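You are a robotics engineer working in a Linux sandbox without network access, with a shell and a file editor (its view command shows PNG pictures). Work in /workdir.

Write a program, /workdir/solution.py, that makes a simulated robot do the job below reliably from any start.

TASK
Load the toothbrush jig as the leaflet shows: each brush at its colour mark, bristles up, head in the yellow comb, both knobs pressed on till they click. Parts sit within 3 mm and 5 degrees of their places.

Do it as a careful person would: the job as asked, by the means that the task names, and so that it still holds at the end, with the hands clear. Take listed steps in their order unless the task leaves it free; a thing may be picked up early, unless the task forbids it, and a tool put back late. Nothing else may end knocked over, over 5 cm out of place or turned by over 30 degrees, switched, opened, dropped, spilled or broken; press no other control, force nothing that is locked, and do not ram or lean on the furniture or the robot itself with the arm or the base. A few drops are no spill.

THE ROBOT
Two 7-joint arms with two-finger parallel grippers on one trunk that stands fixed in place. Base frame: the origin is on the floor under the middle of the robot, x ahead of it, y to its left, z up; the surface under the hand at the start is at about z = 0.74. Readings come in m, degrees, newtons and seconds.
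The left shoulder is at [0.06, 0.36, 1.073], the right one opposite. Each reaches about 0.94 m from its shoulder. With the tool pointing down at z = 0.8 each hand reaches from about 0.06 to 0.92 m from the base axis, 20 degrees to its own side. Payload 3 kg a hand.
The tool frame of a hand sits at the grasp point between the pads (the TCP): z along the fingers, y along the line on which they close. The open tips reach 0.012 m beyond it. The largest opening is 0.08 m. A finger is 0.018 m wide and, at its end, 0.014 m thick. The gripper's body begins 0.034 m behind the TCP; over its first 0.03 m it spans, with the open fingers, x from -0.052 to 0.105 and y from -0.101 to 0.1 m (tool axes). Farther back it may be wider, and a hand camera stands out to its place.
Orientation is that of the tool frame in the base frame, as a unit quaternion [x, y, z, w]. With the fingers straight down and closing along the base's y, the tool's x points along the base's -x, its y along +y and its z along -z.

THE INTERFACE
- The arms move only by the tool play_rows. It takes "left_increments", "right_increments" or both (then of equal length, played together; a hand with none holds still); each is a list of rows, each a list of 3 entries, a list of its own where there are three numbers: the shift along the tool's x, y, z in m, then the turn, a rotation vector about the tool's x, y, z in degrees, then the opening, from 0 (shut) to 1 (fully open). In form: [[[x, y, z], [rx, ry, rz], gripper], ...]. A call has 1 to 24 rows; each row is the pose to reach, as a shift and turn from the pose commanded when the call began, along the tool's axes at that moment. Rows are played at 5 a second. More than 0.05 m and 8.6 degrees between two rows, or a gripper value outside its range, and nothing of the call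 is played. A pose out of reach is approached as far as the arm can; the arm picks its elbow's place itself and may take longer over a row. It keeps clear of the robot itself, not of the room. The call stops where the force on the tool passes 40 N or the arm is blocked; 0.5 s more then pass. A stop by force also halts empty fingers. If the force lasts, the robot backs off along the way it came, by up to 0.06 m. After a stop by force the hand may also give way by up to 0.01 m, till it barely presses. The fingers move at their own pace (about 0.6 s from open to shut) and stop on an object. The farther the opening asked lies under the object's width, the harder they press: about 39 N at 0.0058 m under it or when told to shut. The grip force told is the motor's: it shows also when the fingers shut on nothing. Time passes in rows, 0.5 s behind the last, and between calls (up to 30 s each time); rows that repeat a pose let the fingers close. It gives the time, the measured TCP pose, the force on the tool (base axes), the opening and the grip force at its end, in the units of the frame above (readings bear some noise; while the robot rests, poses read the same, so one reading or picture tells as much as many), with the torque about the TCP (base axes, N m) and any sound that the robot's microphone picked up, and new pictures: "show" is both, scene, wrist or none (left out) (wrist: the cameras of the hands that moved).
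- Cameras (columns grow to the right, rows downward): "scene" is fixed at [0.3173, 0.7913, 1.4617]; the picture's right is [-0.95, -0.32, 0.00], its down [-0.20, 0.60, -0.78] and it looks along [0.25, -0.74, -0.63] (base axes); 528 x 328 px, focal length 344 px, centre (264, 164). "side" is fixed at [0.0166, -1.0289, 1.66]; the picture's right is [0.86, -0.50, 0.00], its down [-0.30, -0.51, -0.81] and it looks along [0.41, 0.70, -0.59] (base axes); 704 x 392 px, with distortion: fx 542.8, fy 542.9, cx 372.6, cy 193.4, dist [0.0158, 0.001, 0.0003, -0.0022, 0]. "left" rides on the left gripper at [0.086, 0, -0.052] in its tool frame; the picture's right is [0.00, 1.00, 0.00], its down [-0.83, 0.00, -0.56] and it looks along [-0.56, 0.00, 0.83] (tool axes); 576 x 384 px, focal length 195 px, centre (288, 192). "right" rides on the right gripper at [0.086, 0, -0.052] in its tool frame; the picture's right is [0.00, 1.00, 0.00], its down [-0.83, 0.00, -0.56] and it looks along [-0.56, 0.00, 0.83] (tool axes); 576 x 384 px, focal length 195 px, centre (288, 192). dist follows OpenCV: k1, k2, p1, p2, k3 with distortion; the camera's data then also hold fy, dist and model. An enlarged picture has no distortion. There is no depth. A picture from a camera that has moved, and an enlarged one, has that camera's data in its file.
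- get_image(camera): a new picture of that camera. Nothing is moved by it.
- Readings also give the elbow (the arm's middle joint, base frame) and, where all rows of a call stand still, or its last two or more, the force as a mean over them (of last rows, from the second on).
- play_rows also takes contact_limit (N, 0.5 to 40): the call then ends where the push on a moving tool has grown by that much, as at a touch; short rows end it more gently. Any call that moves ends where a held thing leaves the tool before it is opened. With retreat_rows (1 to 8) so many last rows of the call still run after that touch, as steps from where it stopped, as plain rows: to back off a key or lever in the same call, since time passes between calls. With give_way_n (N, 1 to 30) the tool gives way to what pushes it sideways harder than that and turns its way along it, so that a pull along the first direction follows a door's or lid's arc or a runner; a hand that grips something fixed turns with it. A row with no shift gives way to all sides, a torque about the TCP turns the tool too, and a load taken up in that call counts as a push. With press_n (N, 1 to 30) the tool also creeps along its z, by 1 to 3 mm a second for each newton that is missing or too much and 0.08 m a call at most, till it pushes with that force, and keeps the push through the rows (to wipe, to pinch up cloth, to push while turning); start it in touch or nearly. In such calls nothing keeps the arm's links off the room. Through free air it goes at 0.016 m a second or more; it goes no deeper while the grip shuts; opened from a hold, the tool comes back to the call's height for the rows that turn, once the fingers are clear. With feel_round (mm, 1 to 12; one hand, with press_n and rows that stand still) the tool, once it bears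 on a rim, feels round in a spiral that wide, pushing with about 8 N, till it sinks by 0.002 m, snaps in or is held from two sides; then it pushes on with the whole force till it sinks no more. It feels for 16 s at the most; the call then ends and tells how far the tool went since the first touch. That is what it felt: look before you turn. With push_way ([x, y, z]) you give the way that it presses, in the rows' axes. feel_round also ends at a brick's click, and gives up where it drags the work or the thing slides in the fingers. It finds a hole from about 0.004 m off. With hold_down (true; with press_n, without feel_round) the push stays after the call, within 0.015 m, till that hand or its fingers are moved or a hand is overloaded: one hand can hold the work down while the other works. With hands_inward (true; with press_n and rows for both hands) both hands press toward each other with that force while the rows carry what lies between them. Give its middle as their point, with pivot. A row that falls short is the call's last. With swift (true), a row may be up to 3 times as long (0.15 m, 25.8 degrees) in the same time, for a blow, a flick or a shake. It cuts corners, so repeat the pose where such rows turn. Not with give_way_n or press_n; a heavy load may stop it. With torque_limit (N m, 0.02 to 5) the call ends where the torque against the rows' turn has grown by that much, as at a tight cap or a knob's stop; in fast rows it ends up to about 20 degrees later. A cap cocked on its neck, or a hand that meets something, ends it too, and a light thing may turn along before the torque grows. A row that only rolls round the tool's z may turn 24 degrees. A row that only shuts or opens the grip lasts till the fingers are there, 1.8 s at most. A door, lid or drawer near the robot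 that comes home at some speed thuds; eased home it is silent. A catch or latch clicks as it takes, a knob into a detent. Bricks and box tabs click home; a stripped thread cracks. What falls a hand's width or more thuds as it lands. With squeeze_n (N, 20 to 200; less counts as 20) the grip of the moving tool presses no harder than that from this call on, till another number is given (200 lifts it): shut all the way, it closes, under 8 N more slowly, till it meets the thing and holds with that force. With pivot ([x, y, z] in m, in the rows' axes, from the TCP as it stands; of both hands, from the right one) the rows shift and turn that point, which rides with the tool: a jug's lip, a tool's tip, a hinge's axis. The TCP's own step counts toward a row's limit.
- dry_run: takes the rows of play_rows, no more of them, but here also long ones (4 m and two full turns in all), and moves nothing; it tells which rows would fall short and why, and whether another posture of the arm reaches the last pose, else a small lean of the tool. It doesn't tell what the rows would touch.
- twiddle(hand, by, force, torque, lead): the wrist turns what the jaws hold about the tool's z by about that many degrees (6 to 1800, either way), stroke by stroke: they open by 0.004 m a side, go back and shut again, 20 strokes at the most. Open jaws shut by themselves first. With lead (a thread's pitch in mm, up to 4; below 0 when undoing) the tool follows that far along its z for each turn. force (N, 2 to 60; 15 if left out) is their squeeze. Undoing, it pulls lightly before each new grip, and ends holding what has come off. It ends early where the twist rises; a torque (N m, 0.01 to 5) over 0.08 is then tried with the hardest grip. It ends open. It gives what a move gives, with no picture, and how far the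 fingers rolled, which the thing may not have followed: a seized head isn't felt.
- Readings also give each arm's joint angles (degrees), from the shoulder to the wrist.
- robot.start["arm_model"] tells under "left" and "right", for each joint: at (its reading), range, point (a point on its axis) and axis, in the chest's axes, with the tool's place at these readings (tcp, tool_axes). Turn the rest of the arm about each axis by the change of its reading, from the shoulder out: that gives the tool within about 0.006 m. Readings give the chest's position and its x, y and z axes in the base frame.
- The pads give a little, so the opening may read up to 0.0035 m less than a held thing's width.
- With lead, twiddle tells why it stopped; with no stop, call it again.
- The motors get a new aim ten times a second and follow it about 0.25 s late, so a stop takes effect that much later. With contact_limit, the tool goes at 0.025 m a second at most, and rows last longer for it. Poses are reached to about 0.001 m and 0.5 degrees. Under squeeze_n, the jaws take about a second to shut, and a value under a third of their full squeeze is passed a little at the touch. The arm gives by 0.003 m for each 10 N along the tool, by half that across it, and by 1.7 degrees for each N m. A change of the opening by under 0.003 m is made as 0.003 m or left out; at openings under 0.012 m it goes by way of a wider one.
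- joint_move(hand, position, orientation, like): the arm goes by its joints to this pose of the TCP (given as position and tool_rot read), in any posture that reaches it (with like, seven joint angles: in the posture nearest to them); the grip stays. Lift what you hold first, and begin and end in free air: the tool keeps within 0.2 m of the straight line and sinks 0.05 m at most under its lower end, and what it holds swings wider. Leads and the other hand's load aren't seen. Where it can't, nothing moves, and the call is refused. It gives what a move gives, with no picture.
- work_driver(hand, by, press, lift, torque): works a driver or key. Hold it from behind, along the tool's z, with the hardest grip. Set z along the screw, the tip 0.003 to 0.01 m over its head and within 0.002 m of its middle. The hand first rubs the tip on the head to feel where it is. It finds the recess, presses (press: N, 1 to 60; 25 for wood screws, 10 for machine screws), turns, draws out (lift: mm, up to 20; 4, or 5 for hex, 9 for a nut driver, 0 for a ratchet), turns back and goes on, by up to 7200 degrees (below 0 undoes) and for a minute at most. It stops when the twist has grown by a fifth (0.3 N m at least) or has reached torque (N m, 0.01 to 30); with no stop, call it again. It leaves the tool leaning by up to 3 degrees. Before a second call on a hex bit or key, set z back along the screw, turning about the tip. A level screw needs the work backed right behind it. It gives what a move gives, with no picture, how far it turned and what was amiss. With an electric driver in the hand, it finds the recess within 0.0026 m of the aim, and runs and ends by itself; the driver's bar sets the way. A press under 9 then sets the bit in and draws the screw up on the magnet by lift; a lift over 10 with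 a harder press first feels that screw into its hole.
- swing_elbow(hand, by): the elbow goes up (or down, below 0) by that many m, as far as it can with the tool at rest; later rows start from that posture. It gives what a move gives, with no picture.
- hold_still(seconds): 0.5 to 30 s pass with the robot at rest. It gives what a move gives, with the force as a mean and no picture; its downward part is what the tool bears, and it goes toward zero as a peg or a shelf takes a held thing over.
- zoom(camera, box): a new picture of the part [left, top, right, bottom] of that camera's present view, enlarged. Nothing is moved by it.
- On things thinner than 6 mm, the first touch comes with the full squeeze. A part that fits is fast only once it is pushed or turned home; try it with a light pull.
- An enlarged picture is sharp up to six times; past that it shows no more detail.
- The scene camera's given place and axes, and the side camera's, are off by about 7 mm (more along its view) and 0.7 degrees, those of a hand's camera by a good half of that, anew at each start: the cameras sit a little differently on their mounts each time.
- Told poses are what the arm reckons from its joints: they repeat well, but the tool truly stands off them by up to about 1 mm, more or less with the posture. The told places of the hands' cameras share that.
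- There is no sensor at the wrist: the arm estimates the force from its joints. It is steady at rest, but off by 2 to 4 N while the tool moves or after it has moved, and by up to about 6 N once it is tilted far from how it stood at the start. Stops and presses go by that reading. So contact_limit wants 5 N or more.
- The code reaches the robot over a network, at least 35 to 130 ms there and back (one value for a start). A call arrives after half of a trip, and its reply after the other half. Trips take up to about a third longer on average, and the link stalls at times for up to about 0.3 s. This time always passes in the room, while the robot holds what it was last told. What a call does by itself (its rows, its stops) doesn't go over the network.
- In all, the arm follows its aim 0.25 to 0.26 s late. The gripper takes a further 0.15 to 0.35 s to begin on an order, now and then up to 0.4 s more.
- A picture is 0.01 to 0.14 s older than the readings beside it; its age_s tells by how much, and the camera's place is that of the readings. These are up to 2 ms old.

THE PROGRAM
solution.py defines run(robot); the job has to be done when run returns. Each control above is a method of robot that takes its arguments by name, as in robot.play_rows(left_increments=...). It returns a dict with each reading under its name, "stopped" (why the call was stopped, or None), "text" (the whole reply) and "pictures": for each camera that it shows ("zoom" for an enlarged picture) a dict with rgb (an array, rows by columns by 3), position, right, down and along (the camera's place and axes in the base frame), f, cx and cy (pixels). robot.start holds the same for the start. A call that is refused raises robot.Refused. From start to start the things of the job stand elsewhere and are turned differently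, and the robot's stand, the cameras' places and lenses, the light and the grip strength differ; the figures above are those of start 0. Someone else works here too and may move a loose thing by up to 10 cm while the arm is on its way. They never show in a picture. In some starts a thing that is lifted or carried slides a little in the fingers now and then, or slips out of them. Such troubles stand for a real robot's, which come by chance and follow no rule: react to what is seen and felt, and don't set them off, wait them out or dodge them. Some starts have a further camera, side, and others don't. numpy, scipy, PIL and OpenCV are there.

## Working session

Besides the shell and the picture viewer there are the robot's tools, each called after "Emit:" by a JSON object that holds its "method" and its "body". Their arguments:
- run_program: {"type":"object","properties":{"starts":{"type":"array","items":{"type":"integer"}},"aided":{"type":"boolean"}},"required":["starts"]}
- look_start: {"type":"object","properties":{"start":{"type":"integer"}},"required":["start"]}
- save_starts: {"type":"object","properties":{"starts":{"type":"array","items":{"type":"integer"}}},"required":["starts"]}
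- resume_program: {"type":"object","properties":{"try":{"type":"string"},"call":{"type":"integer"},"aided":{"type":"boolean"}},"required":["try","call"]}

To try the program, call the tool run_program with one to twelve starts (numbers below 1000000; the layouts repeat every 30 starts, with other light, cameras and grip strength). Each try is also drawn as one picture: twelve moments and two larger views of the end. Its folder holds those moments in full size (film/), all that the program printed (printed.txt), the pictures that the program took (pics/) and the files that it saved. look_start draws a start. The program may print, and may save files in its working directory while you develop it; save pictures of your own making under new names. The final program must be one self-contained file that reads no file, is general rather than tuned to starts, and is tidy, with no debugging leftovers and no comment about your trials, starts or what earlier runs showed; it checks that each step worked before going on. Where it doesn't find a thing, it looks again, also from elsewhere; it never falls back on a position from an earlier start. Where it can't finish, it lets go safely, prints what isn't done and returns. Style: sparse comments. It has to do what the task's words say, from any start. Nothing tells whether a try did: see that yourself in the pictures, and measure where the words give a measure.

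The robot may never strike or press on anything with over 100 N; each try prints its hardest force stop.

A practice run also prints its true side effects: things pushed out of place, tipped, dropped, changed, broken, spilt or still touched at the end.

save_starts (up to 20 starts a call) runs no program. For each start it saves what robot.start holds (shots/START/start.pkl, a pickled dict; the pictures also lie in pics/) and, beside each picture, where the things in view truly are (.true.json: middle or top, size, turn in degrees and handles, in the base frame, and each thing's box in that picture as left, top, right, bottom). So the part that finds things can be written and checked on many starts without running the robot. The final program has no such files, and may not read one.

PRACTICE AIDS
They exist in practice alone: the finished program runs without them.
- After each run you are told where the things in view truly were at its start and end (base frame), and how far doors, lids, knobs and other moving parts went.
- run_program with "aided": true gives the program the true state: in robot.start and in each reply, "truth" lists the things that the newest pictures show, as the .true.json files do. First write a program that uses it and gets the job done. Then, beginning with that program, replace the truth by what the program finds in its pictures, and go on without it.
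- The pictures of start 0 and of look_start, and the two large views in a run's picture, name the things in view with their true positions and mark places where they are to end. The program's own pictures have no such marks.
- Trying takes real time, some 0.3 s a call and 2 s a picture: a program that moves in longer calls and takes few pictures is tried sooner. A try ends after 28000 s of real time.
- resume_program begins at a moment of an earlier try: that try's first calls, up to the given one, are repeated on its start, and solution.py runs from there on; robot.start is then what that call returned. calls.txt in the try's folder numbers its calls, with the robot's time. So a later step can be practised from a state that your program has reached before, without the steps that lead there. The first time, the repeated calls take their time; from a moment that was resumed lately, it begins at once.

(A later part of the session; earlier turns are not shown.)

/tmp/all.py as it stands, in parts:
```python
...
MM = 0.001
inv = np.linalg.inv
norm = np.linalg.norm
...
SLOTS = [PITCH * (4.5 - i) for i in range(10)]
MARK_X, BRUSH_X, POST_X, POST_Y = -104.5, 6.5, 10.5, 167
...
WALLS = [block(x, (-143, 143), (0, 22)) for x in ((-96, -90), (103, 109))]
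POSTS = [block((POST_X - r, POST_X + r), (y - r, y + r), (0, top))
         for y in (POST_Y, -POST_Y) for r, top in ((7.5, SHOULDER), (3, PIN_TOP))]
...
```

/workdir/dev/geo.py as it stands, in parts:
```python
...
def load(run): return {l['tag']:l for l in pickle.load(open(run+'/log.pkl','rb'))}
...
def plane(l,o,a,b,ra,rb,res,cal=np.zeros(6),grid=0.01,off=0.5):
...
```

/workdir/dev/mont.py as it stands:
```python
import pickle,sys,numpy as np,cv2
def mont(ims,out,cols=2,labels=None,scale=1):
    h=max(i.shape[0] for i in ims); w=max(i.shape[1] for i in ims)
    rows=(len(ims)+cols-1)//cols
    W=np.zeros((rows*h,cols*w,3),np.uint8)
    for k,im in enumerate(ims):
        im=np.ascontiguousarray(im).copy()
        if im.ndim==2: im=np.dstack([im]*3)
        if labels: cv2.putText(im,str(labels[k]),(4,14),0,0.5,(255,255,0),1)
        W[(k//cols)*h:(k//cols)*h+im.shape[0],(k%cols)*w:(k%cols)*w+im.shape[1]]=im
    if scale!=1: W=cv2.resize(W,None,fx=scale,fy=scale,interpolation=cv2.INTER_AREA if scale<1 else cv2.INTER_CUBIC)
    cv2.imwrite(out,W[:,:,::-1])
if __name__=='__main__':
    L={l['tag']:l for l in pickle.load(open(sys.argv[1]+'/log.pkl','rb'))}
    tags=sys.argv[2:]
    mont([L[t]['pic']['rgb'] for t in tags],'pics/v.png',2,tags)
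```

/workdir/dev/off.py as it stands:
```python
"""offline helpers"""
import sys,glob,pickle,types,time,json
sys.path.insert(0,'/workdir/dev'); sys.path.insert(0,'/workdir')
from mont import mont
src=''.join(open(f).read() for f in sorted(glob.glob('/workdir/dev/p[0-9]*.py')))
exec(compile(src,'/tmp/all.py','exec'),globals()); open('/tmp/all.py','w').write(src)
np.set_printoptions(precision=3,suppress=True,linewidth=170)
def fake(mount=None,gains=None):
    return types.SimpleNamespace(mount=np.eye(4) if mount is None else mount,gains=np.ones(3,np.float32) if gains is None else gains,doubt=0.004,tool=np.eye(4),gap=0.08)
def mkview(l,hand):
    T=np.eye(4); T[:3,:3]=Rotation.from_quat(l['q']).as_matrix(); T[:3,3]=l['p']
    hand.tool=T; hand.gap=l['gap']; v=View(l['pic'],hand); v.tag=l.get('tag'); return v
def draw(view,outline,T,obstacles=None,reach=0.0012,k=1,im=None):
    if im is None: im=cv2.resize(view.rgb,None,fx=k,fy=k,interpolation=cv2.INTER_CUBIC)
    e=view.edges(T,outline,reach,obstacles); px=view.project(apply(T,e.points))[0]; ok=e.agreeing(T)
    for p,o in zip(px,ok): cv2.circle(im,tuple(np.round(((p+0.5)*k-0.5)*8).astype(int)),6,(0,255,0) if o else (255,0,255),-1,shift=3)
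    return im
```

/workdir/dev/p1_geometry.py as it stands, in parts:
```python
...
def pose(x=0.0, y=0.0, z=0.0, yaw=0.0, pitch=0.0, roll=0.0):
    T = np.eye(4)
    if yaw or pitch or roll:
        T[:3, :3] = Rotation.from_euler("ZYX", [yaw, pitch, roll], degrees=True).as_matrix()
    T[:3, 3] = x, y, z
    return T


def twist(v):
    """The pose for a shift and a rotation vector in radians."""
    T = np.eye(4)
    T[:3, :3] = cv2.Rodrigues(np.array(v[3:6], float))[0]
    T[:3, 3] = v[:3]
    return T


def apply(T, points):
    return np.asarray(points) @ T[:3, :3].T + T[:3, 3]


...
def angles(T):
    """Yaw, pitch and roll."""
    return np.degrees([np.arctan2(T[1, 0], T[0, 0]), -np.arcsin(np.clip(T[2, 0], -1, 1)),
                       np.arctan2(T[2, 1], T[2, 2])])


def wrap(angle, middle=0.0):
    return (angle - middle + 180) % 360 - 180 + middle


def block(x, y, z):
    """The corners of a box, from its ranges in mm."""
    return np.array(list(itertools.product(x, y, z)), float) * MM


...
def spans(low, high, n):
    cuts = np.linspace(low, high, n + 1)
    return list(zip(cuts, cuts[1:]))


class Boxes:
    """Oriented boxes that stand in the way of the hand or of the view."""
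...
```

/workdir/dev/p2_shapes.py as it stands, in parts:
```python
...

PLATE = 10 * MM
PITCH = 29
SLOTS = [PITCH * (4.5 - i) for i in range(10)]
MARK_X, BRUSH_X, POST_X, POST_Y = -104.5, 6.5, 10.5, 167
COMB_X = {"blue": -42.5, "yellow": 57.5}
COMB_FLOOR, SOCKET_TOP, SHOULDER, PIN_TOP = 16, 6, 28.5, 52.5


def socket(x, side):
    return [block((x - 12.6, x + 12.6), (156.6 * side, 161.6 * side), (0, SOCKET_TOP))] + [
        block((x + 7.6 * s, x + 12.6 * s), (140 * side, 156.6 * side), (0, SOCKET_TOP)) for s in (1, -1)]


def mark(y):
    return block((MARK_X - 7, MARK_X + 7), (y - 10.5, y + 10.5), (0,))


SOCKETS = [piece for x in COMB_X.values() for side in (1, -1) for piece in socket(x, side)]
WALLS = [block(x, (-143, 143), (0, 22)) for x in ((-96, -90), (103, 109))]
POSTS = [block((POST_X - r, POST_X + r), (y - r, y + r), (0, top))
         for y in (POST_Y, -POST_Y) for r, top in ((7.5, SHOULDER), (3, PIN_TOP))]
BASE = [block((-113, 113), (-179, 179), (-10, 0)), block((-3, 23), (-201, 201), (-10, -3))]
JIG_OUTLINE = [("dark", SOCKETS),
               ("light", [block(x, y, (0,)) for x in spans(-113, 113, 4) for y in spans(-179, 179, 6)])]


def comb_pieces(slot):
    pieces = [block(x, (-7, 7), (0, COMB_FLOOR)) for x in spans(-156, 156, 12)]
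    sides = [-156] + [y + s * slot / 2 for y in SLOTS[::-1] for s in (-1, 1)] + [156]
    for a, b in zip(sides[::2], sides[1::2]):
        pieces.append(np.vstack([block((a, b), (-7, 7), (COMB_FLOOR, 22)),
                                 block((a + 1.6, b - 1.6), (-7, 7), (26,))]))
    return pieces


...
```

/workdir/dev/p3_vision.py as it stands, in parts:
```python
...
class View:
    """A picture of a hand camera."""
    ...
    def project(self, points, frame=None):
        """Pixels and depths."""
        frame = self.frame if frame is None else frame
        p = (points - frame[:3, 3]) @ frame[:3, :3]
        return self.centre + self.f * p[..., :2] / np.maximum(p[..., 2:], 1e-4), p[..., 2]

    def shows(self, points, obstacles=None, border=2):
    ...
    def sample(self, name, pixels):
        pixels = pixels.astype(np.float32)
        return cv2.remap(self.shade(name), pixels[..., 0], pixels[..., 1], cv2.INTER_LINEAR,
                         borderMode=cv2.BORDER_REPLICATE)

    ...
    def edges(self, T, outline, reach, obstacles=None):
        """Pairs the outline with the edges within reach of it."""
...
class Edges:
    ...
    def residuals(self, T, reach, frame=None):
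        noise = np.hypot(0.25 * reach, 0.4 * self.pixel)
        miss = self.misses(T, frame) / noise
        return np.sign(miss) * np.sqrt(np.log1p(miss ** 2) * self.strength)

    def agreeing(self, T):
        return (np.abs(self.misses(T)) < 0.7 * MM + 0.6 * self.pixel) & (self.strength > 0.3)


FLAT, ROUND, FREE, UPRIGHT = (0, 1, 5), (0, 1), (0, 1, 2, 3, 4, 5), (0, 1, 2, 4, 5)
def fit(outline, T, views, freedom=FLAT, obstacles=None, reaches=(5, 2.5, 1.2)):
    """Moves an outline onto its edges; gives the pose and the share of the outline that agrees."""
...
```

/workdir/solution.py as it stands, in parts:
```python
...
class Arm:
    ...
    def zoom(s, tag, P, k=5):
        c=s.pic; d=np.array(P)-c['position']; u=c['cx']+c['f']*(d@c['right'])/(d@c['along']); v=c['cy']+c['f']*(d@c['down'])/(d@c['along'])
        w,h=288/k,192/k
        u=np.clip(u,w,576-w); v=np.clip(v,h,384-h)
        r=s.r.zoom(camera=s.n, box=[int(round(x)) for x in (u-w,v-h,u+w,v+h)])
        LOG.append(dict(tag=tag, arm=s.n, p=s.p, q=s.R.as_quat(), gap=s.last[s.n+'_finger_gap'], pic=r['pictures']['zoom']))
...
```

View /workdir/pics/v.png

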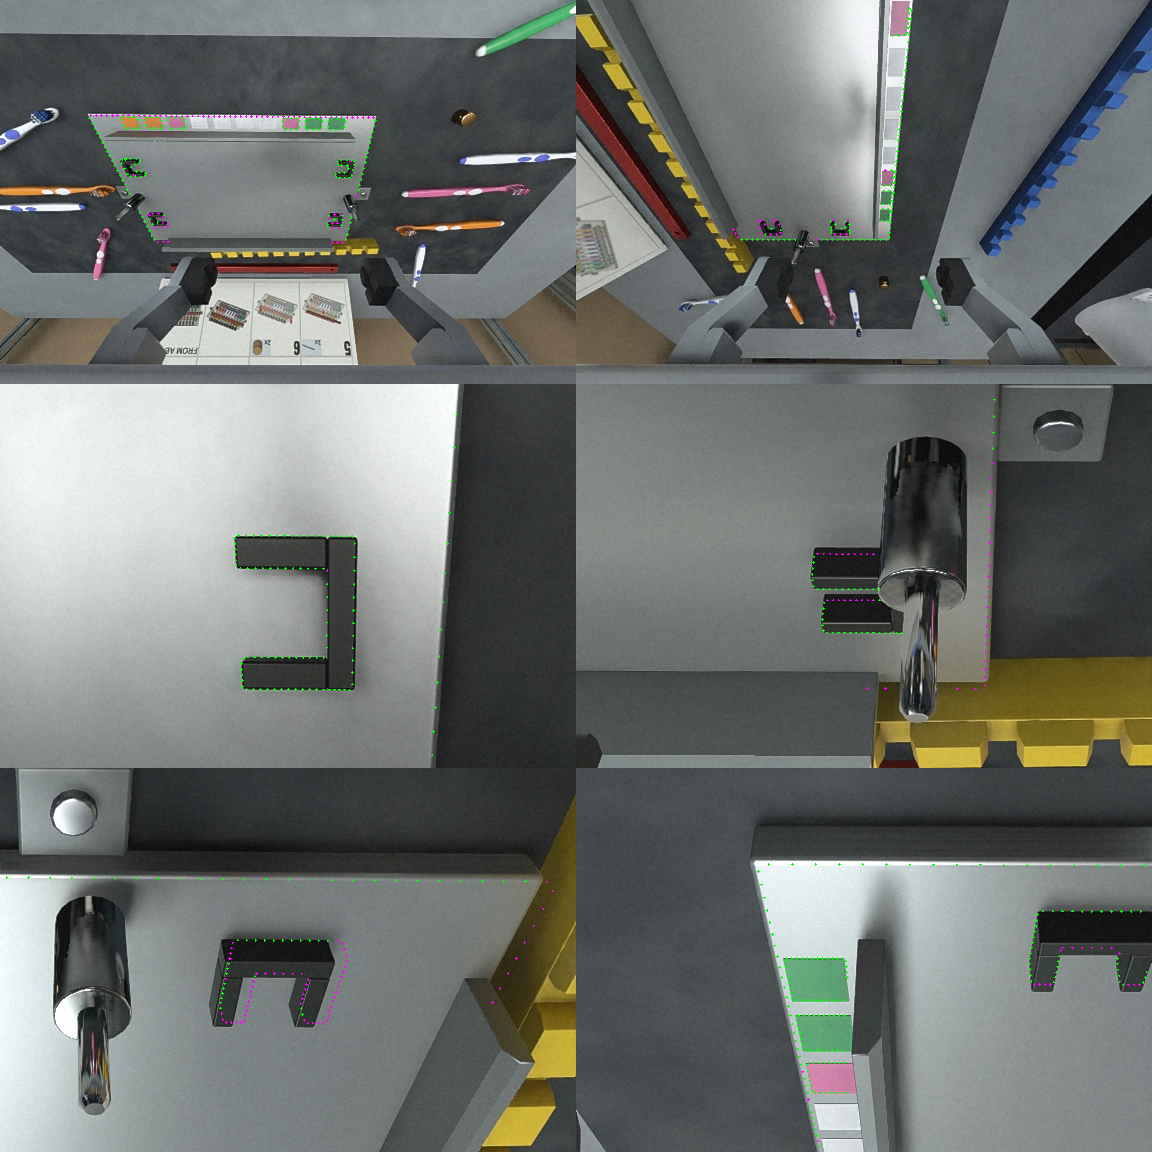

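```bash
cd /workdir/dev; cat > cal2.py <<'EOF'
from off import *
import geo, off
h=fake(twist(np.load('/workdir/dev/cal0.npy')))
V=[mkview(l,h) for r in ('006','007') for t,l in geo.load(f'/workdir/runs/{r}_start0').items() if (t.startswith('jig') or (r=='007' and t[0] in 'abcdefk' and not t.startswith('fing'))) ]
keys=sorted(set(tuple(v.told[:3,3].round(2)) for v in V)); grp=[keys.index(tuple(v.told[:3,3].round(2))) for v in V]
J=pose(0.677,-0.0508,0.7495)
marks=['green','green','pink',0,0,0,0,'pink','orange','orange']
D=dict(xb=-42.5,xy=55.,wi=7.6,wo=12.6,yi=156.6,yo=161.6,y0=140.,top=8.,mx=7.,my=10.5,pitch=29.)
names=list(D)
def model(D):
    S=[]
    for x in (D['xb'],D['xy']):
        for side in (1,-1):
            S+=[block((x-D['wo'],x+D['wo']),(D['yi']*side,D['yo']*side),(0,D['top']))]+[block((x+D['wi']*s,x+D['wo']*s),(D['y0']*side,D['yi']*side),(0,D['top'])) for s in (1,-1)]
    return [('dark',S)]+[(c,[block((MARK_X-D['mx'],MARK_X+D['mx']),(y*D['pitch']/29-D['my'],y*D['pitch']/29+D['my']),(0,))]) for c,y in zip(marks,SLOTS) if c]
err=np.zeros((len(keys),6))
told=[v.told.copy() for v in V]
def perr(g,e,T): 
    E=twist(np.r_[0,0,0,e[3:]]); T=T.copy(); T[:3,:3]=E[:3,:3]@T[:3,:3]; T[:3,3]+=e[:3]; return T
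for reach in (0.003,0.002,0.001,0.001):
    O=model(D); obs=Boxes([(J,WALLS+POSTS)])
    allp=[p for _,ps in O for p in ps]
    dP={n:[(p1-p0) for p1,p0 in zip([p for _,ps in model({**D,n:D[n]+1}) for p in ps],allp)] for n in names}
    E=[v.edges(J,O,reach,obs) for v in V]
    G=[]
    lo=np.array([p.min(0) for p in allp]); hi=np.array([p.max(0) for p in allp])
    dlo={n:np.array([(p+d).min(0)-p.min(0) for p,d in zip(allp,dP[n])]) for n in names}; dhi={n:np.array([(p+d).max(0)-p.max(0) for p,d in zip(allp,dP[n])]) for n in names}
    for e in E:
        k=np.linalg.norm(np.maximum(np.maximum(lo-e.points[:,None],e.points[:,None]-hi),0),axis=2).argmin(1)
        t=(e.points-lo[k])/np.maximum(hi[k]-lo[k],1e-9)
        G.append(np.stack([dlo[n][k]*(1-t)+dhi[n][k]*t for n in names],-1))
    P0=[e.points.copy() for e in E]
    def f(x):
        M=h.mount@twist(x[:6]*[1e-3,1e-3,1e-3,1e-2,1e-2,1e-2]); T=J@twist(np.r_[x[6:9]*1e-3,0,0,x[9]*1e-2]); dd=x[10:10+len(names)]; ee=err+x[10+len(names):].reshape(-1,6)*1e-3
        r=[]
        for e,g,p0,t,gi in zip(E,G,P0,told,grp):
            if not len(p0): continue
            e.points=p0+g@dd; r.append(e.residuals(T,reach*0.5,perr(gi,ee[gi],t)@M)*0.3)
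        return np.concatenate(r+[(ee/[4e-4,4e-4,4e-4,7e-4,7e-4,7e-4]).ravel(),dd*0.1])
    x=least_squares(f,np.zeros(10+len(names)+err.size),max_nfev=12).x
    h.mount=h.mount@twist(x[:6]*[1e-3,1e-3,1e-3,1e-2,1e-2,1e-2]); J=J@twist(np.r_[x[6:9]*1e-3,0,0,x[9]*1e-2])
    for n,d in zip(names,x[10:]): D[n]+=d
    err=err+x[10+len(names):].reshape(-1,6)*1e-3
    for v,t,gi in zip(V,told,grp): v.told=perr(gi,err[gi],t)
    print({k:round(v,2) for k,v in D.items()},J[:3,3]*1000,angles(J)[0],h.mount[:3,3]*1000,angles(h.mount))
print(err*1000)
pickle.dump((h.mount,J,{v.tag:v.told for v in V}),open('cal2.pkl','wb'))
# rectified views in the jig frame
def rect(tag,T,a,b,ra,rb,res,grid):
    v=[v for v in V if v.tag==tag][0]; F=v.frame
    l={'pic':dict(rgb=v.rgb,position=F[:3,3],right=F[:3,0],down=F[:3,1],along=F[:3,2],f=v.f,cx=v.centre[0]+.5,cy=v.centre[1]+.5)}
    return geo.plane(l,T[:3,3],T[:3,:3]@a,T[:3,:3]@b,ra,rb,res,grid=grid)
X,Y,Z=np.eye(3)
ims=[rect('bpost',J@pose(0.0105),Y,-Z,(0.15,0.185),(-0.06,0.002),0.000125,0.005),rect('cpost',J@pose(0,0.167),X,-Z,(-0.007,0.028),(-0.06,0.002),0.000125,0.005),
rect('apost',J@pose(0.0105),Y,-Z,(0.15,0.185),(-0.06,0.002),0.000125,0.005),
rect('ew',J@pose(0,0.143),X,-Z,(-0.117,-0.082),(-0.04,0.002),0.000125,0.005),rect('fw2',J@pose(0,0.143),X,-Z,(0.085,0.12),(-0.04,0.002),0.000125,0.005)]
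mont(ims,'/workdir/pics/v.png',5)
EOF
time python3 cal2.py
```

```text
{'xb': np.float64(-42.46), 'xy': np.float64(54.5), 'wi': np.float64(7.64), 'wo': np.float64(12.33), 'yi': np.float64(156.71), 'yo': np.float64(161.81), 'y0': np.float64(140.25), 'top': np.float64(7.38), 'mx': np.float64(6.89), 'my': np.float64(10.41), 'pitch': np.float64(29.0)} [677.134 -50.658 750.084] 0.07935459920332705 [-1.379 -2.993 -5.494] [-0.277  0.263  0.546]
{'xb': np.float64(-42.46), 'xy': np.float64(54.5), 'wi': np.float64(7.64), 'wo': np.float64(12.34), 'yi': np.float64(156.72), 'yo': np.float64(161.83), 'y0': np.float64(140.23), 'top': np.float64(7.41), 'mx': np.float64(6.9), 'my': np.float64(10.42), 'pitch': np.float64(29.0)} [677.124 -50.649 750.094] 0.08300155175509545 [-1.354 -2.988 -5.518] [-0.276  0.259  0.547]
{'xb': np.float64(-42.45), 'xy': np.float64(54.51), 'wi': np.float64(7.63), 'wo': np.float64(12.35), 'yi': np.float64(156.73), 'yo': np.float64(161.85), 'y0': np.float64(140.23), 'top': np.float64(7.43), 'mx': np.float64(6.9), 'my': np.float64(10.42), 'pitch': np.float64(29.01)} [677.123 -50.646 750.074] 0.09055934449357893 [-1.345 -3.019 -5.529] [-0.28   0.258  0.542]
{'xb': np.float64(-42.45), 'xy': np.float64(54.51), 'wi': np.float64(7.63), 'wo': np.float64(12.35), 'yi': np.float64(156.73), 'yo': np.float64(161.85), 'y0': np.float64(140.23), 'top': np.float64(7.43), 'mx': np.float64(6.9), 'my': np.float64(10.42), 'pitch': np.float64(29.01)} [677.121 -50.645 750.084] 0.08863845974508634 [-1.34  -3.008 -5.537] [-0.279  0.257  0.543]
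[[ 0.111 -0.074 -0.135 -0.049  0.008  0.111]
 [-0.114 -0.012 -0.022  0.052 -0.05  -0.011]
 [-0.003 -0.045 -0.053  0.507 -0.015 -0.131]
 [ 0.074  0.139  0.019  0.089  0.009 -0.17 ]
 [ 0.085  0.082  0.061  0.069 -0.052  0.068]
 [-0.085 -0.079  0.113  0.016  0.035  0.322]
 [-0.04  -0.03  -0.075 -0.053  0.049  0.053]
 [ 0.021 -0.029  0.264  0.423 -0.205 -0.543]
 [ 0.076  0.035 -0.02   0.092  0.105  0.083]
 [-0.045 -0.023 -0.01   0.014 -0.109 -0.154]
 [-0.045 -0.145 -0.099 -0.017  0.194  0.138]
 [ 0.029  0.151 -0.025  0.066 -0.251  0.216]
 [-0.063  0.031 -0.018  0.038  0.032 -0.031]]
real	0m23.823s
user	0m32.265s
sys	0m0.339s
```

View /workdir/pics/v.png

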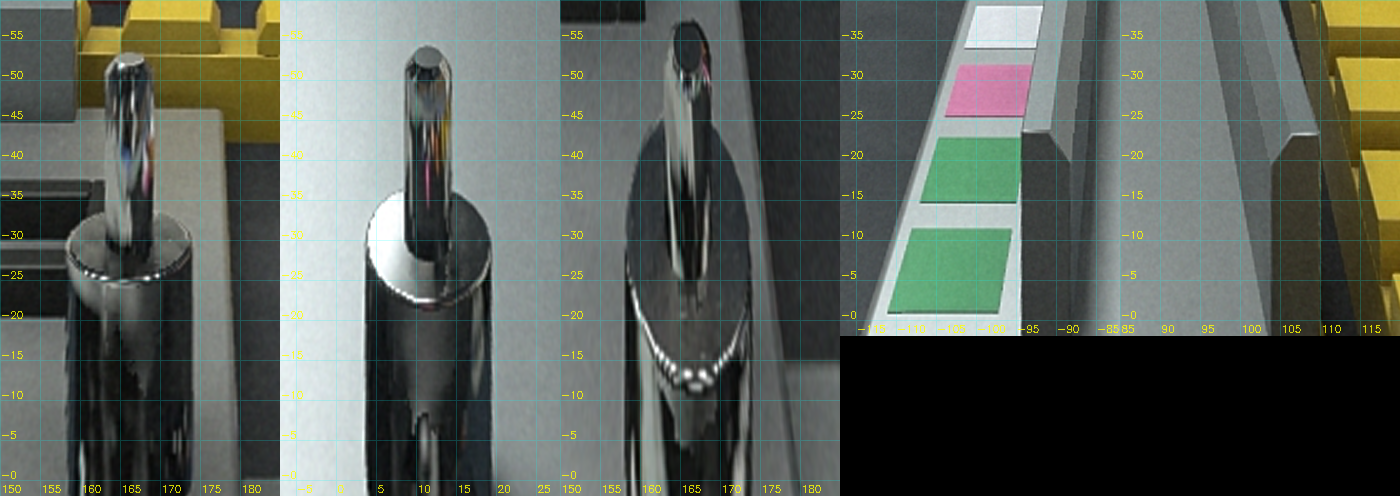

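```bash
cd /workdir/dev; python3 - <<'EOF'
s=open('p2_shapes.py').read()
a=s.index('PLATE = '); b=s.index('def comb_pieces')
s=s[:a]+'''PLATE = 10 * MM
SLOTS = [29 * (4.5 - i) for i in range(10)]
MARK_X, POST_X, POST_Y = -110.5, 5.5, 166
COMB_X = {"yellow": 48.5, "blue": -48.5}
COMB_FLOOR, SOCKET_TOP, SHOULDER, PIN_TOP = 16, 7.6, 29, 52.5


def socket(x, side):
    return [block((x - 12.4, x + 12.4), (156.7 * side, 161.8 * side), (0, SOCKET_TOP))] + [
        block((x + 7.6 * s, x + 12.4 * s), (140.2 * side, 156.7 * side), (0, SOCKET_TOP)) for s in (1, -1)]


def mark(y, inset=0):
    return block((MARK_X - 6.9 + inset, MARK_X + 6.9 - inset), (y - 10.4 + inset, y + 10.4 - inset), (0,))


SOCKETS = [piece for x in COMB_X.values() for side in (1, -1) for piece in socket(x, side)]
WALLS = [block(x, (-146, 146), (0, 25)) for x in ((-102.5, -96.5), (97, 103))]
POSTS = [block((POST_X - r, POST_X + r), (y - r, y + r), (0, top))
         for y in (POST_Y, -POST_Y) for r, top in ((8, SHOULDER), (3, PIN_TOP))]
BASE = [block((-120, 105), (-179, 179), (-10, 0)), block((-12, 12), (-200, 200), (-10, -4))]
JIG_SOLID = BASE + WALLS + POSTS + SOCKETS
PLATE_RIM = [block(x, y, (0,)) for x in spans(-120, 105, 4) for y in spans(-179, 179, 6)]


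'''+s[b:]
open('p2_shapes.py','w').write(s)
EOF
cat >> p3_vision.py <<'EOF'
class TopView:
    """The views laid flat onto a level patch, to search for parts."""
    CELL = 2 * MM

    def __init__(self, views, middle, half, obstacles=None):
        self.views, self.obstacles, self.layers = views, obstacles, {}
        self.x, self.y = (np.arange(m - h, m + h, self.CELL) for m, h in zip(middle, half))

    def layer(self, z):
        """For each view, the pixels of the cells at this height and the cells that it shows best."""
        if z not in self.layers:
            points = np.stack(np.meshgrid(self.x, self.y, [z], indexing="ij"), -1)[:, :, 0]
            merit = [np.full(points.shape[:2], 1e-9)]
            for view in self.views:
                seen = view.shows(points.reshape(-1, 3), self.obstacles).reshape(points.shape[:2])
                ray = view.frame[:3, 3] - points
                merit.append(seen * view.f * ray[..., 2] ** 2 / norm(ray, axis=-1) ** 3)
            best = np.argmax(merit, 0) - 1
            self.layers[z] = [(view.project(points)[0], best == i) for i, view in enumerate(self.views)]
        return self.layers[z]

    def shade(self, name, z):
        """Not a number where no view shows the cell."""
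        flat = np.full((len(self.x), len(self.y)), np.nan, np.float32)
        for view, (pixels, cells) in zip(self.views, self.layer(z)):
            flat[cells] = view.sample(name, pixels)[cells]
        return flat

    def search(self, terms, yaws, z, count, apart):
        """The best places for a pattern. A term is a map and the (weight, areas) that are summed over it."""
        best, best_yaw = None, np.zeros((len(self.x), len(self.y)))
        for yaw in yaws:
            score = sum(cv2.filter2D(flat, -1, self.kernel(areas, yaw), borderType=cv2.BORDER_CONSTANT)
                        for flat, areas in terms)
            best = score if best is None else np.maximum(best, score)
            best_yaw[score >= best] = yaw
        places = []
        for _ in range(count):
            i, j = np.unravel_index(best.argmax(), best.shape)
            places.append((best[i, j], pose(self.x[i], self.y[j], z, best_yaw[i, j])))
            offset = np.stack(np.meshgrid(self.x - self.x[i], self.y - self.y[j], indexing="ij"), -1)
            local = np.abs(offset @ places[-1][1][:2, :2])
            best[(local < apart).all(-1)] = -1
        return places

    def kernel(self, areas, yaw):
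        r = int(max(norm(piece[:, :2], axis=1).max() for _, pieces in areas for piece in pieces) / self.CELL) + 1
        kernel = np.zeros((2 * r + 1, 2 * r + 1), np.float32)
        for weight, pieces in areas:
            cover = np.zeros((6 * r + 3, 6 * r + 3), np.uint8)
            for piece in pieces:
                corners = apply(pose(yaw=yaw), piece)[:, 1::-1] * 3 / self.CELL + 3 * r + 1
                cv2.fillConvexPoly(cover, cv2.convexHull(np.round(corners * 8).astype(np.int32)), 255, shift=3)
            cover = cv2.resize(cover, kernel.shape, interpolation=cv2.INTER_AREA)
            kernel += weight * cover / cover.sum()
        return kernel


def level(flat, low, high, unseen=0.0):
    return np.nan_to_num(np.clip((flat - low) / (high - low), 0, 1), nan=unseen).astype(np.float32)


def spot_jig(views, z):
    """The light plate on its dark mat, with colour marks along its front."""
    top = TopView(views, (0.65, 0), (0.33, 0.55))
    light = top.shade("light", z)
    mat = np.nanpercentile(light, 20)
    colour = np.max([top.shade(c, z) for c in ("green", "pink", "orange")], 0)
    rim = [block((-117, -108), (-176, 176), (0,))] + [block((-117, 100), (166 * s, 176 * s), (0,)) for s in (1, -1)]
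    around = [block((-135, -124), (-185, 185), (0,))] + [block((-130, 100), (184 * s, 194 * s), (0,)) for s in (1, -1)]
    score, T = top.search([(level(light, mat * 1.1, mat * 1.35, 0.5), [(1.0, rim), (-1.0, around)]),
                           (level(colour, 0.1, 0.3), [(1.0, [mark(y, 2) for y in SLOTS])])],
                          np.arange(-30, 31, 2), z, 1, (0.1, 0.1))[0]
    return T if score > 0.7 else None


def read_marks(views, jig):
    """The colour of each mark, from left to right."""
    walls, colours = Boxes([(jig, WALLS)]), []
    for y in SLOTS:
        points = apply(jig, np.vstack([mark(y, 3), mark(y, 5)]))
        votes = {colour: [] for colour in ("green", "pink", "orange")}
        for view, colour in itertools.product(views, votes):
            pixels = view.project(points[view.shows(points, walls)])[0]
            if len(pixels):
                votes[colour] += list(view.sample(colour, pixels[None])[0])
        strength = {colour: np.median(values) if values else 0 for colour, values in votes.items()}
        colour = max(strength, key=strength.get)
        colours.append(colour if strength[colour] > 0.15 else "white")
    return colours


def jig_outline(marks):
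    return [("dark", SOCKETS)] + [(colour, [mark(y) for c, y in zip(marks, SLOTS) if c == colour])
                                  for colour in sorted(set(marks) - {"white"})]


def calibrate(hand, views, jig, outline):
    """Finds how the camera truly sits on the hand, and the jig's pose, from views of the jig."""
    def moved(x):
        return hand.mount @ twist(x[:6] * MM * [1, 1, 1, 5, 5, 5]), jig @ twist(np.r_[x[6:9], 0, 0, x[9] * 5] * MM)

    def residuals(x):
        mount, T = moved(x)
        return np.concatenate([e.residuals(T, reach, e.view.told @ mount) for e in found] + [x * 0.1])

    found = []
    for view in views:
        rough, agreement = fit(outline + [("light", PLATE_RIM)], jig, [view], FLAT, None, (14, 8, 4))
        rough, agreement = fit(outline, rough, [view], FREE, Boxes([(rough, WALLS + POSTS)]), (3, 1.5))
        if agreement > 0.6:
            found.append(view.edges(rough, outline, 1.5 * MM, Boxes([(rough, WALLS + POSTS)])))
    if len(found) < len(views) / 2:
        return jig, 0.0
    for reach in np.array((40, 10, 3, 1.5, 1.0)) * MM:
        hand.mount, jig = moved(least_squares(residuals, np.zeros(10), diff_step=1e-3, max_nfev=20).x)
        if reach < 5 * MM:
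            found = [view.edges(jig, outline, reach, Boxes([(jig, WALLS + POSTS)])) for view in views]
    return jig, np.concatenate([e.agreeing(jig) for e in found]).mean()


EOF
cat > p4_hand.py <<'EOF'
# ---------------------------------------------------------------- hands

DOWN = np.diag([-1.0, 1.0, -1.0, 1.0])
OPEN = 0.08
WRIST, WRIST_ASIDE, STRETCH = 0.207, 0.088, 0.712


def tool_pose(x, y, z, yaw=0.0, pitch=0.0, roll=0.0):
    """At yaw 0 the fingers point down and close along y, with the camera on the robot's side."""
    return pose(x, y, z, yaw, pitch, roll) @ DOWN


class Hand:
    def __init__(self, robot, name):
        self.robot, self.name, self.side = robot, name, 1 if name == "left" else -1
        chest, axes = np.array(robot.start["chest position"]), np.array(robot.start["chest axes"])
        self.shoulder = chest + robot.start["arm_model"][name]["point"][0] @ axes
        self.mount, self.doubt = np.eye(4), 7 * MM
        rgb = robot.start["pictures"][name]["rgb"][:250].reshape(-1, 3) + 1.0
        self.gains = np.median(rgb.mean(1, keepdims=True) / rgb, 0).astype(np.float32)
        self.read(robot.start)
        self.opening = self.gap

    def read(self, reply):
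        self.tool = pose(*reply[self.name + "_position"])
        self.tool[:3, :3] = Rotation.from_quat(reply[self.name + "_tool_rot"]).as_matrix()
        self.gap, self.force = reply[self.name + "_finger_gap"], np.array(reply[self.name + "_force"])
        self.reply = reply

    def split(self, T):
        """A pose as position, yaw and lean; the yaw is the one that the wrist can turn to."""
        axis = np.cross([0, 0, -1], T[:3, 2])
        lean = axis / max(norm(axis), 1e-9) * np.arccos(np.clip(-T[2, 2], -1, 1))
        yaw = angles(twist(np.r_[0, 0, 0, -lean]) @ T @ DOWN)[0]
        return np.r_[T[:3, 3], wrap(yaw, self.bearing(T) - 45 * self.side), np.degrees(lean)]

    @staticmethod
    def join(v):
        return twist(np.r_[v[:3], np.radians(v[4:])]) @ tool_pose(0, 0, 0, v[3])

    def bearing(self, T):
        x, y, _ = apply(T, (0, 0, -WRIST)) - self.shoulder
        return np.degrees(np.arctan2(y, x))

    def spare_reach(self, T):
        v = apply(T, (0, 0, -WRIST)) - self.shoulder
        along = v @ T[:3, 2]
        return STRETCH - np.hypot(along, norm(v - along * T[:3, 2]) - WRIST_ASIDE)

    def spare_turn(self, T):
        return 164 - abs(self.split(T)[3] - self.bearing(T) + 45 * self.side)

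    def reaches(self, T):
        return self.spare_reach(T) > 0 and self.spare_turn(T) > 14

    def within_reach(self, T):
        """The pose, drawn towards the shoulder as far as needed."""
        T = T.copy()
        while self.spare_reach(T) < 0.008:
            T[:2, 3] += (self.shoulder - T[:3, 3])[:2] * 0.01
        return T

    def play(self, steps, gaps=None, **options):
        """Plays poses given relative to the commanded one."""
        gaps = [self.opening] * len(steps) if gaps is None else gaps
        rows = [[step[:3, 3].tolist(), Rotation.from_matrix(step[:3, :3]).as_rotvec(degrees=True).tolist(),
                 float(np.clip(gap / OPEN, 0, 1))] for step, gap in zip(steps, gaps)]
        self.opening = gaps[-1]
        self.read(self.robot.play_rows(**{self.name + "_increments": rows}, **options))
        return self.reply["stopped"]

    def path(self, targets, stride):
        points, poses = [self.split(T) for T in (self.tool, *targets)], []
        for a, b in zip(points, points[1:]):
            turn = abs(b[3] - a[3]) + norm(b[4:] - a[4:])
            n = int(max(norm(b[:3] - a[:3]) / stride, turn / 7.5)) + 1
            poses += [self.join(a + (b - a) * k / n) for k in range(1, n + 1)]
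        return poses

    def move(self, *targets, gap=None, stride=0.04, **options):
        """Goes through the poses; gives the reason if it was stopped."""
        poses = self.path(targets, stride)
        poses.append(poses[-1])
        self.opening = self.opening if gap is None else gap
        for chunk in np.array_split(np.array(poses), -(-len(poses) // 22)):
            stopped = self.play([inv(self.tool) @ T for T in chunk], **options)
            if stopped:
                return stopped
        return None

    def look(self, points=None):
        """A picture, enlarged round the points if there are any."""
        if points is not None:
            frame = self.tool @ self.camera @ self.mount
            p = apply(inv(frame), points)
            pixels = np.clip(self.centre + self.f * p[:, :2] / np.maximum(p[:, 2:], 0.01), 0, self.size)
            half = self.size / 2 * np.clip(((np.ptp(pixels, axis=0) + 12) / self.size).max(), 1 / 6, 1)
            middle = np.clip((pixels.min(0) + pixels.max(0)) / 2, half, self.size - half)
            if half[0] < 0.42 * self.size[0]:
                box = np.round(np.r_[middle - half, middle + half]).astype(int).tolist()
                return View(self.robot.zoom(camera=self.name, box=box)["pictures"]["zoom"], self)
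        return View(self.robot.get_image(camera=self.name)["pictures"][self.name], self)


EOF
python3 - <<'EOF'
s=open('/workdir/dev/p4_hand.py').read()
s=s.replace('''        self.opening = self.gap

''','''        self.opening = self.gap
        first = View(robot.start["pictures"][name], self)
        self.camera, self.f, self.centre, self.size = inv(self.tool) @ first.told, first.f, first.centre, first.size

''',1)
open('/workdir/dev/p4_hand.py','w').write(s)
EOF
cat > devlog.py <<'EOF'


# ---- development only
import pickle, time
VIEWS = []
_view_init = View.__init__
def _logged(self, picture, hand):
    _view_init(self, picture, hand)
    ok, jpg = cv2.imencode('.png', picture['rgb'])
    VIEWS.append(dict(arm=hand.name, tool=self.tool, gap=self.gap, mount=hand.mount.copy(), gains=hand.gains, t=hand.reply.get('time_s'),
                      pic={k: v for k, v in picture.items() if k != 'rgb'}, png=jpg, tag=TAG[0]))
    self.index = len(VIEWS) - 1
TAG = ['']
View.__init__ = _logged
_read = Hand.read
TRACE = []
def _read2(self, reply):
    _read(self, reply)
    extra = [l for l in reply['text'].split('\n') if not l.startswith(('time_s', 'left_', 'right_', 'chest', 'left joints', 'right joints'))]
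    TRACE.append(f"{reply['time_s']:.1f} {self.name[0]} {np.round(self.tool[:3,3]*1000,1).tolist()} {np.round(self.split(self.tool)[3:6],1).tolist()} gap {self.gap*1000:.1f} grip {reply[self.name+'_grip_force']} F {self.force.tolist()} M {reply[self.name+'_moment']} q {[round(q) for q in reply[self.name+'_joint angles']]} v{len(VIEWS)} {' | '.join(extra)}")
Hand.read = _read2
_print = print
def print(*a):
    s = ' '.join(str(x) for x in a); TRACE.append('## ' + s); _print(s)
def note(*a):
    TRACE.append('#  ' + ' '.join(str(np.round(x, 4).tolist()) if isinstance(x, (np.ndarray, np.floating)) else str(x) for x in a))
def show(T):
    return np.round(np.r_[T[:3, 3] * 1000, angles(T)], 2).tolist()
EXTRA = {}
_run = run
def run(robot):
    t0 = time.time()
    try:
        _run(robot)
    finally:
        _print('real', round(time.time() - t0), 'cpu', round(time.process_time()))
        pickle.dump((VIEWS, EXTRA), open('views.pkl', 'wb'))
        open('trace.txt', 'w').write('\n'.join(TRACE))
EOF
cat > t_survey.py <<'EOF'
def run(robot):
    hands = [Hand(robot, "left"), Hand(robot, "right")]
    def park(h): h.move(tool_pose(0.38, 0.5 * h.side, 1.0))
    park(hands[1])
    L = hands[0]
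    L.move(tool_pose(0.58, 0.08, 1.0), gap=OPEN)
    TAG[0] = 'first'; v = L.look()
    jig = spot_jig([v], 0.75)
    jig, a = fit([("light", PLATE_RIM), ("dark", SOCKETS)], jig, [v], FLAT, None, (8, 4, 2))
    marks = read_marks([v], jig); note(show(jig), a, marks)
    for h in hands:
        s = h.side; views = []
        x, y, z = jig[:3, 3]
        for k, (T, aims) in enumerate([(tool_pose(x - 0.01, y + 0.05 * s, z + 0.15), (1, -1)),
                  (tool_pose(x - 0.05, y + 0.05 * s, z + 0.13, 60 * s), (s,)),
                  (tool_pose(x - 0.08, y + 0.10 * s, z + 0.12, 0, -25), (s,)),
                  (tool_pose(x - 0.05, y + 0.14 * s, z + 0.14, -45 * s, 20), (s,)),
                  (tool_pose(x + 0.05, y + 0.13 * s, z + 0.14, -90 * s), (s, -s))]):
            h.move(h.within_reach(T))
            TAG[0] = f'cal{k}'
            for e in aims:
                views.append(h.look(apply(jig, block((-125, 70), (60 * e, 185 * e), (0,)))))
        TAG[0] = 'survey'; h.look()
        for T in (tool_pose(x + 0.06, y + 0.28 * s, z + 0.25), tool_pose(x - 0.26, y + 0.25 * s, z + 0.25)):
            h.move(h.within_reach(T)); h.look()
        J, a = calibrate(h, views, jig, jig_outline(marks))
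        print(h.name, show(J), round(a, 2), show(h.mount))
        EXTRA[h.name] = (J, h.mount)
        park(h)
    print(''.join(m[0] for m in marks))
EOF
cat > build.sh <<'EOF'
#!/bin/bash
# build.sh [test.py] : development build with logging
cd /workdir/dev; cat p[0-9]*.py $1 devlog.py > ../solution.py; python3 -m py_compile ../solution.py
EOF
chmod +x build.sh; ./build.sh t_survey.py
cat > tj.py <<'EOF'
from off import *
for i in range(0,30,3):
    d=pickle.load(open(f'/workdir/shots/{i}/start.pkl','rb'))
    robot=types.SimpleNamespace(start=d); h=Hand(robot,'left'); v=View(d['pictures']['left'],h)
    t=time.time(); J=spot_jig([v],0.75)
    if J is None: print(i,None); continue
    J2,a=fit([("light", PLATE_RIM), ("dark", SOCKETS)], J, [v], FLAT, None, (8, 4, 2))
    print(i,J[:3,3],J2[:3,3],angles(J2)[0].round(1),round(a,2),''.join(m[0] for m in read_marks([v],J2)),h.gains,round(time.time()-t,2))
EOF
python3 tj.py
```

```text
0 [ 0.69 -0.05  0.75] [ 0.689 -0.05   0.75 ] -0.3 0.83 ggpwwwwpoo [1.043 0.988 0.972] 1.17
3 [0.68  0.102 0.75 ] [0.678 0.105 0.75 ] 0.1 0.65 ggpwwwwpoo [1.027 0.975 1.   ] 0.92
6 [0.68 0.05 0.75] [0.677 0.05  0.75 ] -0.5 0.8 ggpwwwwpoo [1.05  0.983 0.97 ] 1.01
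9 [0.678 0.044 0.75 ] [0.676 0.048 0.75 ] -0.3 0.52 ggpwwwwpoo [0.975 0.982 1.047] 0.86
12 [0.682 0.048 0.75 ] [0.681 0.05  0.75 ] 0.3 0.81 ggpwwwwpoo [1.025 0.991 0.985] 1.04
15 [0.68  0.052 0.75 ] [0.678 0.049 0.75 ] -0.0 0.57 ggpwwwwpoo [1.014 0.991 0.996] 0.91
18 [ 0.674 -0.054  0.75 ] [ 0.674 -0.054  0.75 ] -0.5 0.63 ggpwwwwpoo [0.966 0.985 1.052] 0.92
21 [0.678 0.148 0.75 ] [0.675 0.148 0.75 ] -0.1 0.74 ggpwwwwpoo [1.033 0.984 0.984] 0.85
24 [0.676 0.054 0.75 ] [0.675 0.053 0.75 ] 0.1 0.8 ggpwwwwpoo [1.048 0.978 0.976] 0.94
27 [ 0.684 -0.046  0.75 ] [ 0.685 -0.046  0.75 ] 0.1 0.83 ggpwwwwpoo [1.021 0.982 0.997] 0.77
```

Emit:
{"method": "run_program", "body": {"starts": [0,1,2], "aided": true}}

```text
start 0: the program ran to its end; ended at 55 s after 39 calls; force stops 0; side effects: none; picture: runs/010_start0/film.png
truly, at the start (base frame, m): handle comb middle [0.387, -0.007, 0.753], turned -99.0 degrees; neck comb middle [0.804, 0.033, 0.753], turned 92.0 degrees; sample toothbrush middle [0.458, 0.307, 0.749], turned 116.0 degrees; sample toothbrush middle [0.477, -0.406, 0.749], turned -124.0 degrees; sample toothbrush middle [0.676, 0.297, 0.749], turned 94.0 degrees; sample toothbrush middle [0.596, -0.355, 0.749], turned 112.0 degrees; sample toothbrush middle [0.89, 0.305, 0.749], turned 14.0 degrees; sample toothbrush middle [0.713, -0.412, 0.749], turned -89.0 degrees; sample toothbrush middle [0.619, 0.36, 0.749], turned 94.0 degrees; sample toothbrush middle [0.841, -0.359, 0.749], turned 147.0 degrees; sample toothbrush middle [0.679, -0.346, 0.749], turned 92.0 degrees; sample toothbrush middle [0.752, 0.312, 0.749], turned -85.0 degrees; keeper bar middle [0.877, -0.05, 0.745], turned -90.0 degrees; push knob middle [0.565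, 0.241, 0.749], turned 42.0 degrees; push knob middle [0.414, -0.242, 0.749], turned -73.0 degrees
truly, at the end (base frame, m): handle comb middle [0.387, -0.007, 0.753], turned -99.0 degrees; neck comb middle [0.804, 0.033, 0.753], turned 92.0 degrees; sample toothbrush middle [0.458, 0.307, 0.749], turned 116.0 degrees; sample toothbrush middle [0.477, -0.406, 0.749], turned -124.0 degrees; sample toothbrush middle [0.676, 0.297, 0.749], turned 94.0 degrees; sample toothbrush middle [0.596, -0.355, 0.749], turned 112.0 degrees; sample toothbrush middle [0.89, 0.305, 0.749], turned 14.0 degrees; sample toothbrush middle [0.713, -0.412, 0.749], turned -89.0 degrees; sample toothbrush middle [0.619, 0.36, 0.749], turned 94.0 degrees; sample toothbrush middle [0.841, -0.359, 0.749], turned 147.0 degrees; sample toothbrush middle [0.679, -0.346, 0.749], turned 92.0 degrees; sample toothbrush middle [0.752, 0.312, 0.749], turned -85.0 degrees; keeper bar middle [0.877, -0.05, 0.745], turned -90.0 degrees; push knob middle [0.565, 0.241, 0.749], turned 42.0 degrees; push knob middle [0.414, -0.242, 0.749], turned -73.0 degrees
left [683.12, -50.46, 749.42, 0.02, -0.0, 0.0] 1.0 [-1.59, -3.33, -5.24, -0.18, 0.32, 0.53]
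right [684.04, -49.92, 748.96, 0.16, -0.0, 0.0] 1.0 [-3.27, 1.91, 2.44, -0.08, 0.26, 0.21]
ggpwwwwpoo
real 32 cpu 4

start 1: the program ran to its end; ended at 57 s after 39 calls; force stops 0; side effects: none; picture: runs/010_start1/film.png
truly, at the start (base frame, m): handle comb middle [0.409, 0.085, 0.753], turned 104.0 degrees; neck comb middle [0.807, 0.157, 0.753], turned -94.0 degrees; sample toothbrush middle [0.531, 0.609, 0.749], turned -105.0 degrees; sample toothbrush middle [0.407, -0.179, 0.749], turned 67.0 degrees; sample toothbrush middle [0.656, 0.453, 0.749], turned 94.0 degrees; sample toothbrush middle [0.532, -0.146, 0.749], turned 60.0 degrees; sample toothbrush middle [0.839, 0.434, 0.749], turned -108.0 degrees; sample toothbrush middle [0.776, -0.177, 0.749], turned 88.0 degrees; sample toothbrush middle [0.498, 0.393, 0.749], turned 104.0 degrees; sample toothbrush middle [0.83, -0.181, 0.749], turned 95.0 degrees; sample toothbrush middle [0.684, -0.199, 0.749], turned 103.0 degrees; sample toothbrush middle [0.738, 0.539, 0.749], turned -81.0 degrees; keeper bar middle [0.879, -0.061, 0.745], turned -90.0 degrees; push knob middle [0.605, 0.345, 0.749], turned -117.0 degrees; push knob middle [0.499, 0.055, 0.749], turned 142.0 degrees
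truly, at the end (base frame, m): handle comb middle [0.409, 0.085, 0.753], turned 104.0 degrees; neck comb middle [0.807, 0.157, 0.753], turned -94.0 degrees; sample toothbrush middle [0.531, 0.609, 0.749], turned -105.0 degrees; sample toothbrush middle [0.407, -0.179, 0.749], turned 67.0 degrees; sample toothbrush middle [0.656, 0.453, 0.749], turned 94.0 degrees; sample toothbrush middle [0.532, -0.146, 0.749], turned 60.0 degrees; sample toothbrush middle [0.839, 0.434, 0.749], turned -108.0 degrees; sample toothbrush middle [0.776, -0.177, 0.749], turned 88.0 degrees; sample toothbrush middle [0.498, 0.393, 0.749], turned 104.0 degrees; sample toothbrush middle [0.83, -0.181, 0.749], turned 95.0 degrees; sample toothbrush middle [0.684, -0.199, 0.749], turned 103.0 degrees; sample toothbrush middle [0.738, 0.539, 0.749], turned -81.0 degrees; keeper bar middle [0.879, -0.061, 0.745], turned -90.0 degrees; push knob middle [0.605, 0.345, 0.749], turned -117.0 degrees; push knob middle [0.499, 0.055, 0.749], turned 142.0 degrees
left [684.11, 149.74, 749.3, 0.03, -0.0, 0.0] 1.0 [-3.86, -0.9, 1.24, -0.31, 0.35, -0.03]
right [682.83, 150.48, 749.01, 0.04, -0.0, 0.0] 1.0 [-0.09, -0.64, 0.77, -0.05, 0.12, -0.09]
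ggpwwwwpoo
real 33 cpu 4

start 2: the program ran to its end; ended at 57 s after 39 calls; force stops 0; side effects: none; picture: runs/010_start2/film.png
truly, at the start (base frame, m): handle comb middle [0.439, -0.021, 0.753], turned 76.0 degrees; neck comb middle [0.817, -0.002, 0.753], turned 96.0 degrees; sample toothbrush middle [0.43, 0.319, 0.749], turned -65.0 degrees; sample toothbrush middle [0.47, -0.334, 0.749], turned 85.0 degrees; sample toothbrush middle [0.659, 0.385, 0.749], turned 94.0 degrees; sample toothbrush middle [0.579, -0.234, 0.749], turned 83.0 degrees; sample toothbrush middle [0.825, 0.378, 0.749], turned 78.0 degrees; sample toothbrush middle [0.769, -0.289, 0.749], turned -116.0 degrees; sample toothbrush middle [0.557, 0.419, 0.749], turned 65.0 degrees; sample toothbrush middle [0.915, -0.27, 0.749], turned -114.0 degrees; sample toothbrush middle [0.674, -0.252, 0.749], turned -77.0 degrees; sample toothbrush middle [0.749, 0.42, 0.749], turned -103.0 degrees; keeper bar middle [0.869, 0.026, 0.745], turned -90.0 degrees; push knob middle [0.49, 0.165, 0.749], turned -42.0 degrees; push knob middle [0.532, -0.154, 0.749], turned 138.0 degrees
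truly, at the end (base frame, m): handle comb middle [0.439, -0.021, 0.753], turned 76.0 degrees; neck comb middle [0.817, -0.002, 0.753], turned 96.0 degrees; sample toothbrush middle [0.43, 0.319, 0.749], turned -65.0 degrees; sample toothbrush middle [0.47, -0.334, 0.749], turned 85.0 degrees; sample toothbrush middle [0.659, 0.385, 0.749], turned 94.0 degrees; sample toothbrush middle [0.579, -0.234, 0.749], turned 83.0 degrees; sample toothbrush middle [0.825, 0.378, 0.749], turned 78.0 degrees; sample toothbrush middle [0.769, -0.289, 0.749], turned -116.0 degrees; sample toothbrush middle [0.557, 0.419, 0.749], turned 65.0 degrees; sample toothbrush middle [0.915, -0.27, 0.749], turned -114.0 degrees; sample toothbrush middle [0.674, -0.252, 0.749], turned -77.0 degrees; sample toothbrush middle [0.749, 0.42, 0.749], turned -103.0 degrees; keeper bar middle [0.869, 0.026, 0.745], turned -90.0 degrees; push knob middle [0.49, 0.165, 0.749], turned -42.0 degrees; push knob middle [0.532, -0.154, 0.749], turned 138.0 degrees
left [683.9, 50.8, 749.78, 0.1, -0.0, 0.0] 1.0 [0.74, 3.43, -4.31, -0.04, 0.33, 0.25]
right [683.0, 50.03, 749.71, 0.05, -0.0, 0.0] 1.0 [-6.02, -2.57, 6.91, -0.27, -0.03, 0.01]
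ggpwwwwpoo
real 33 cpu 4
```

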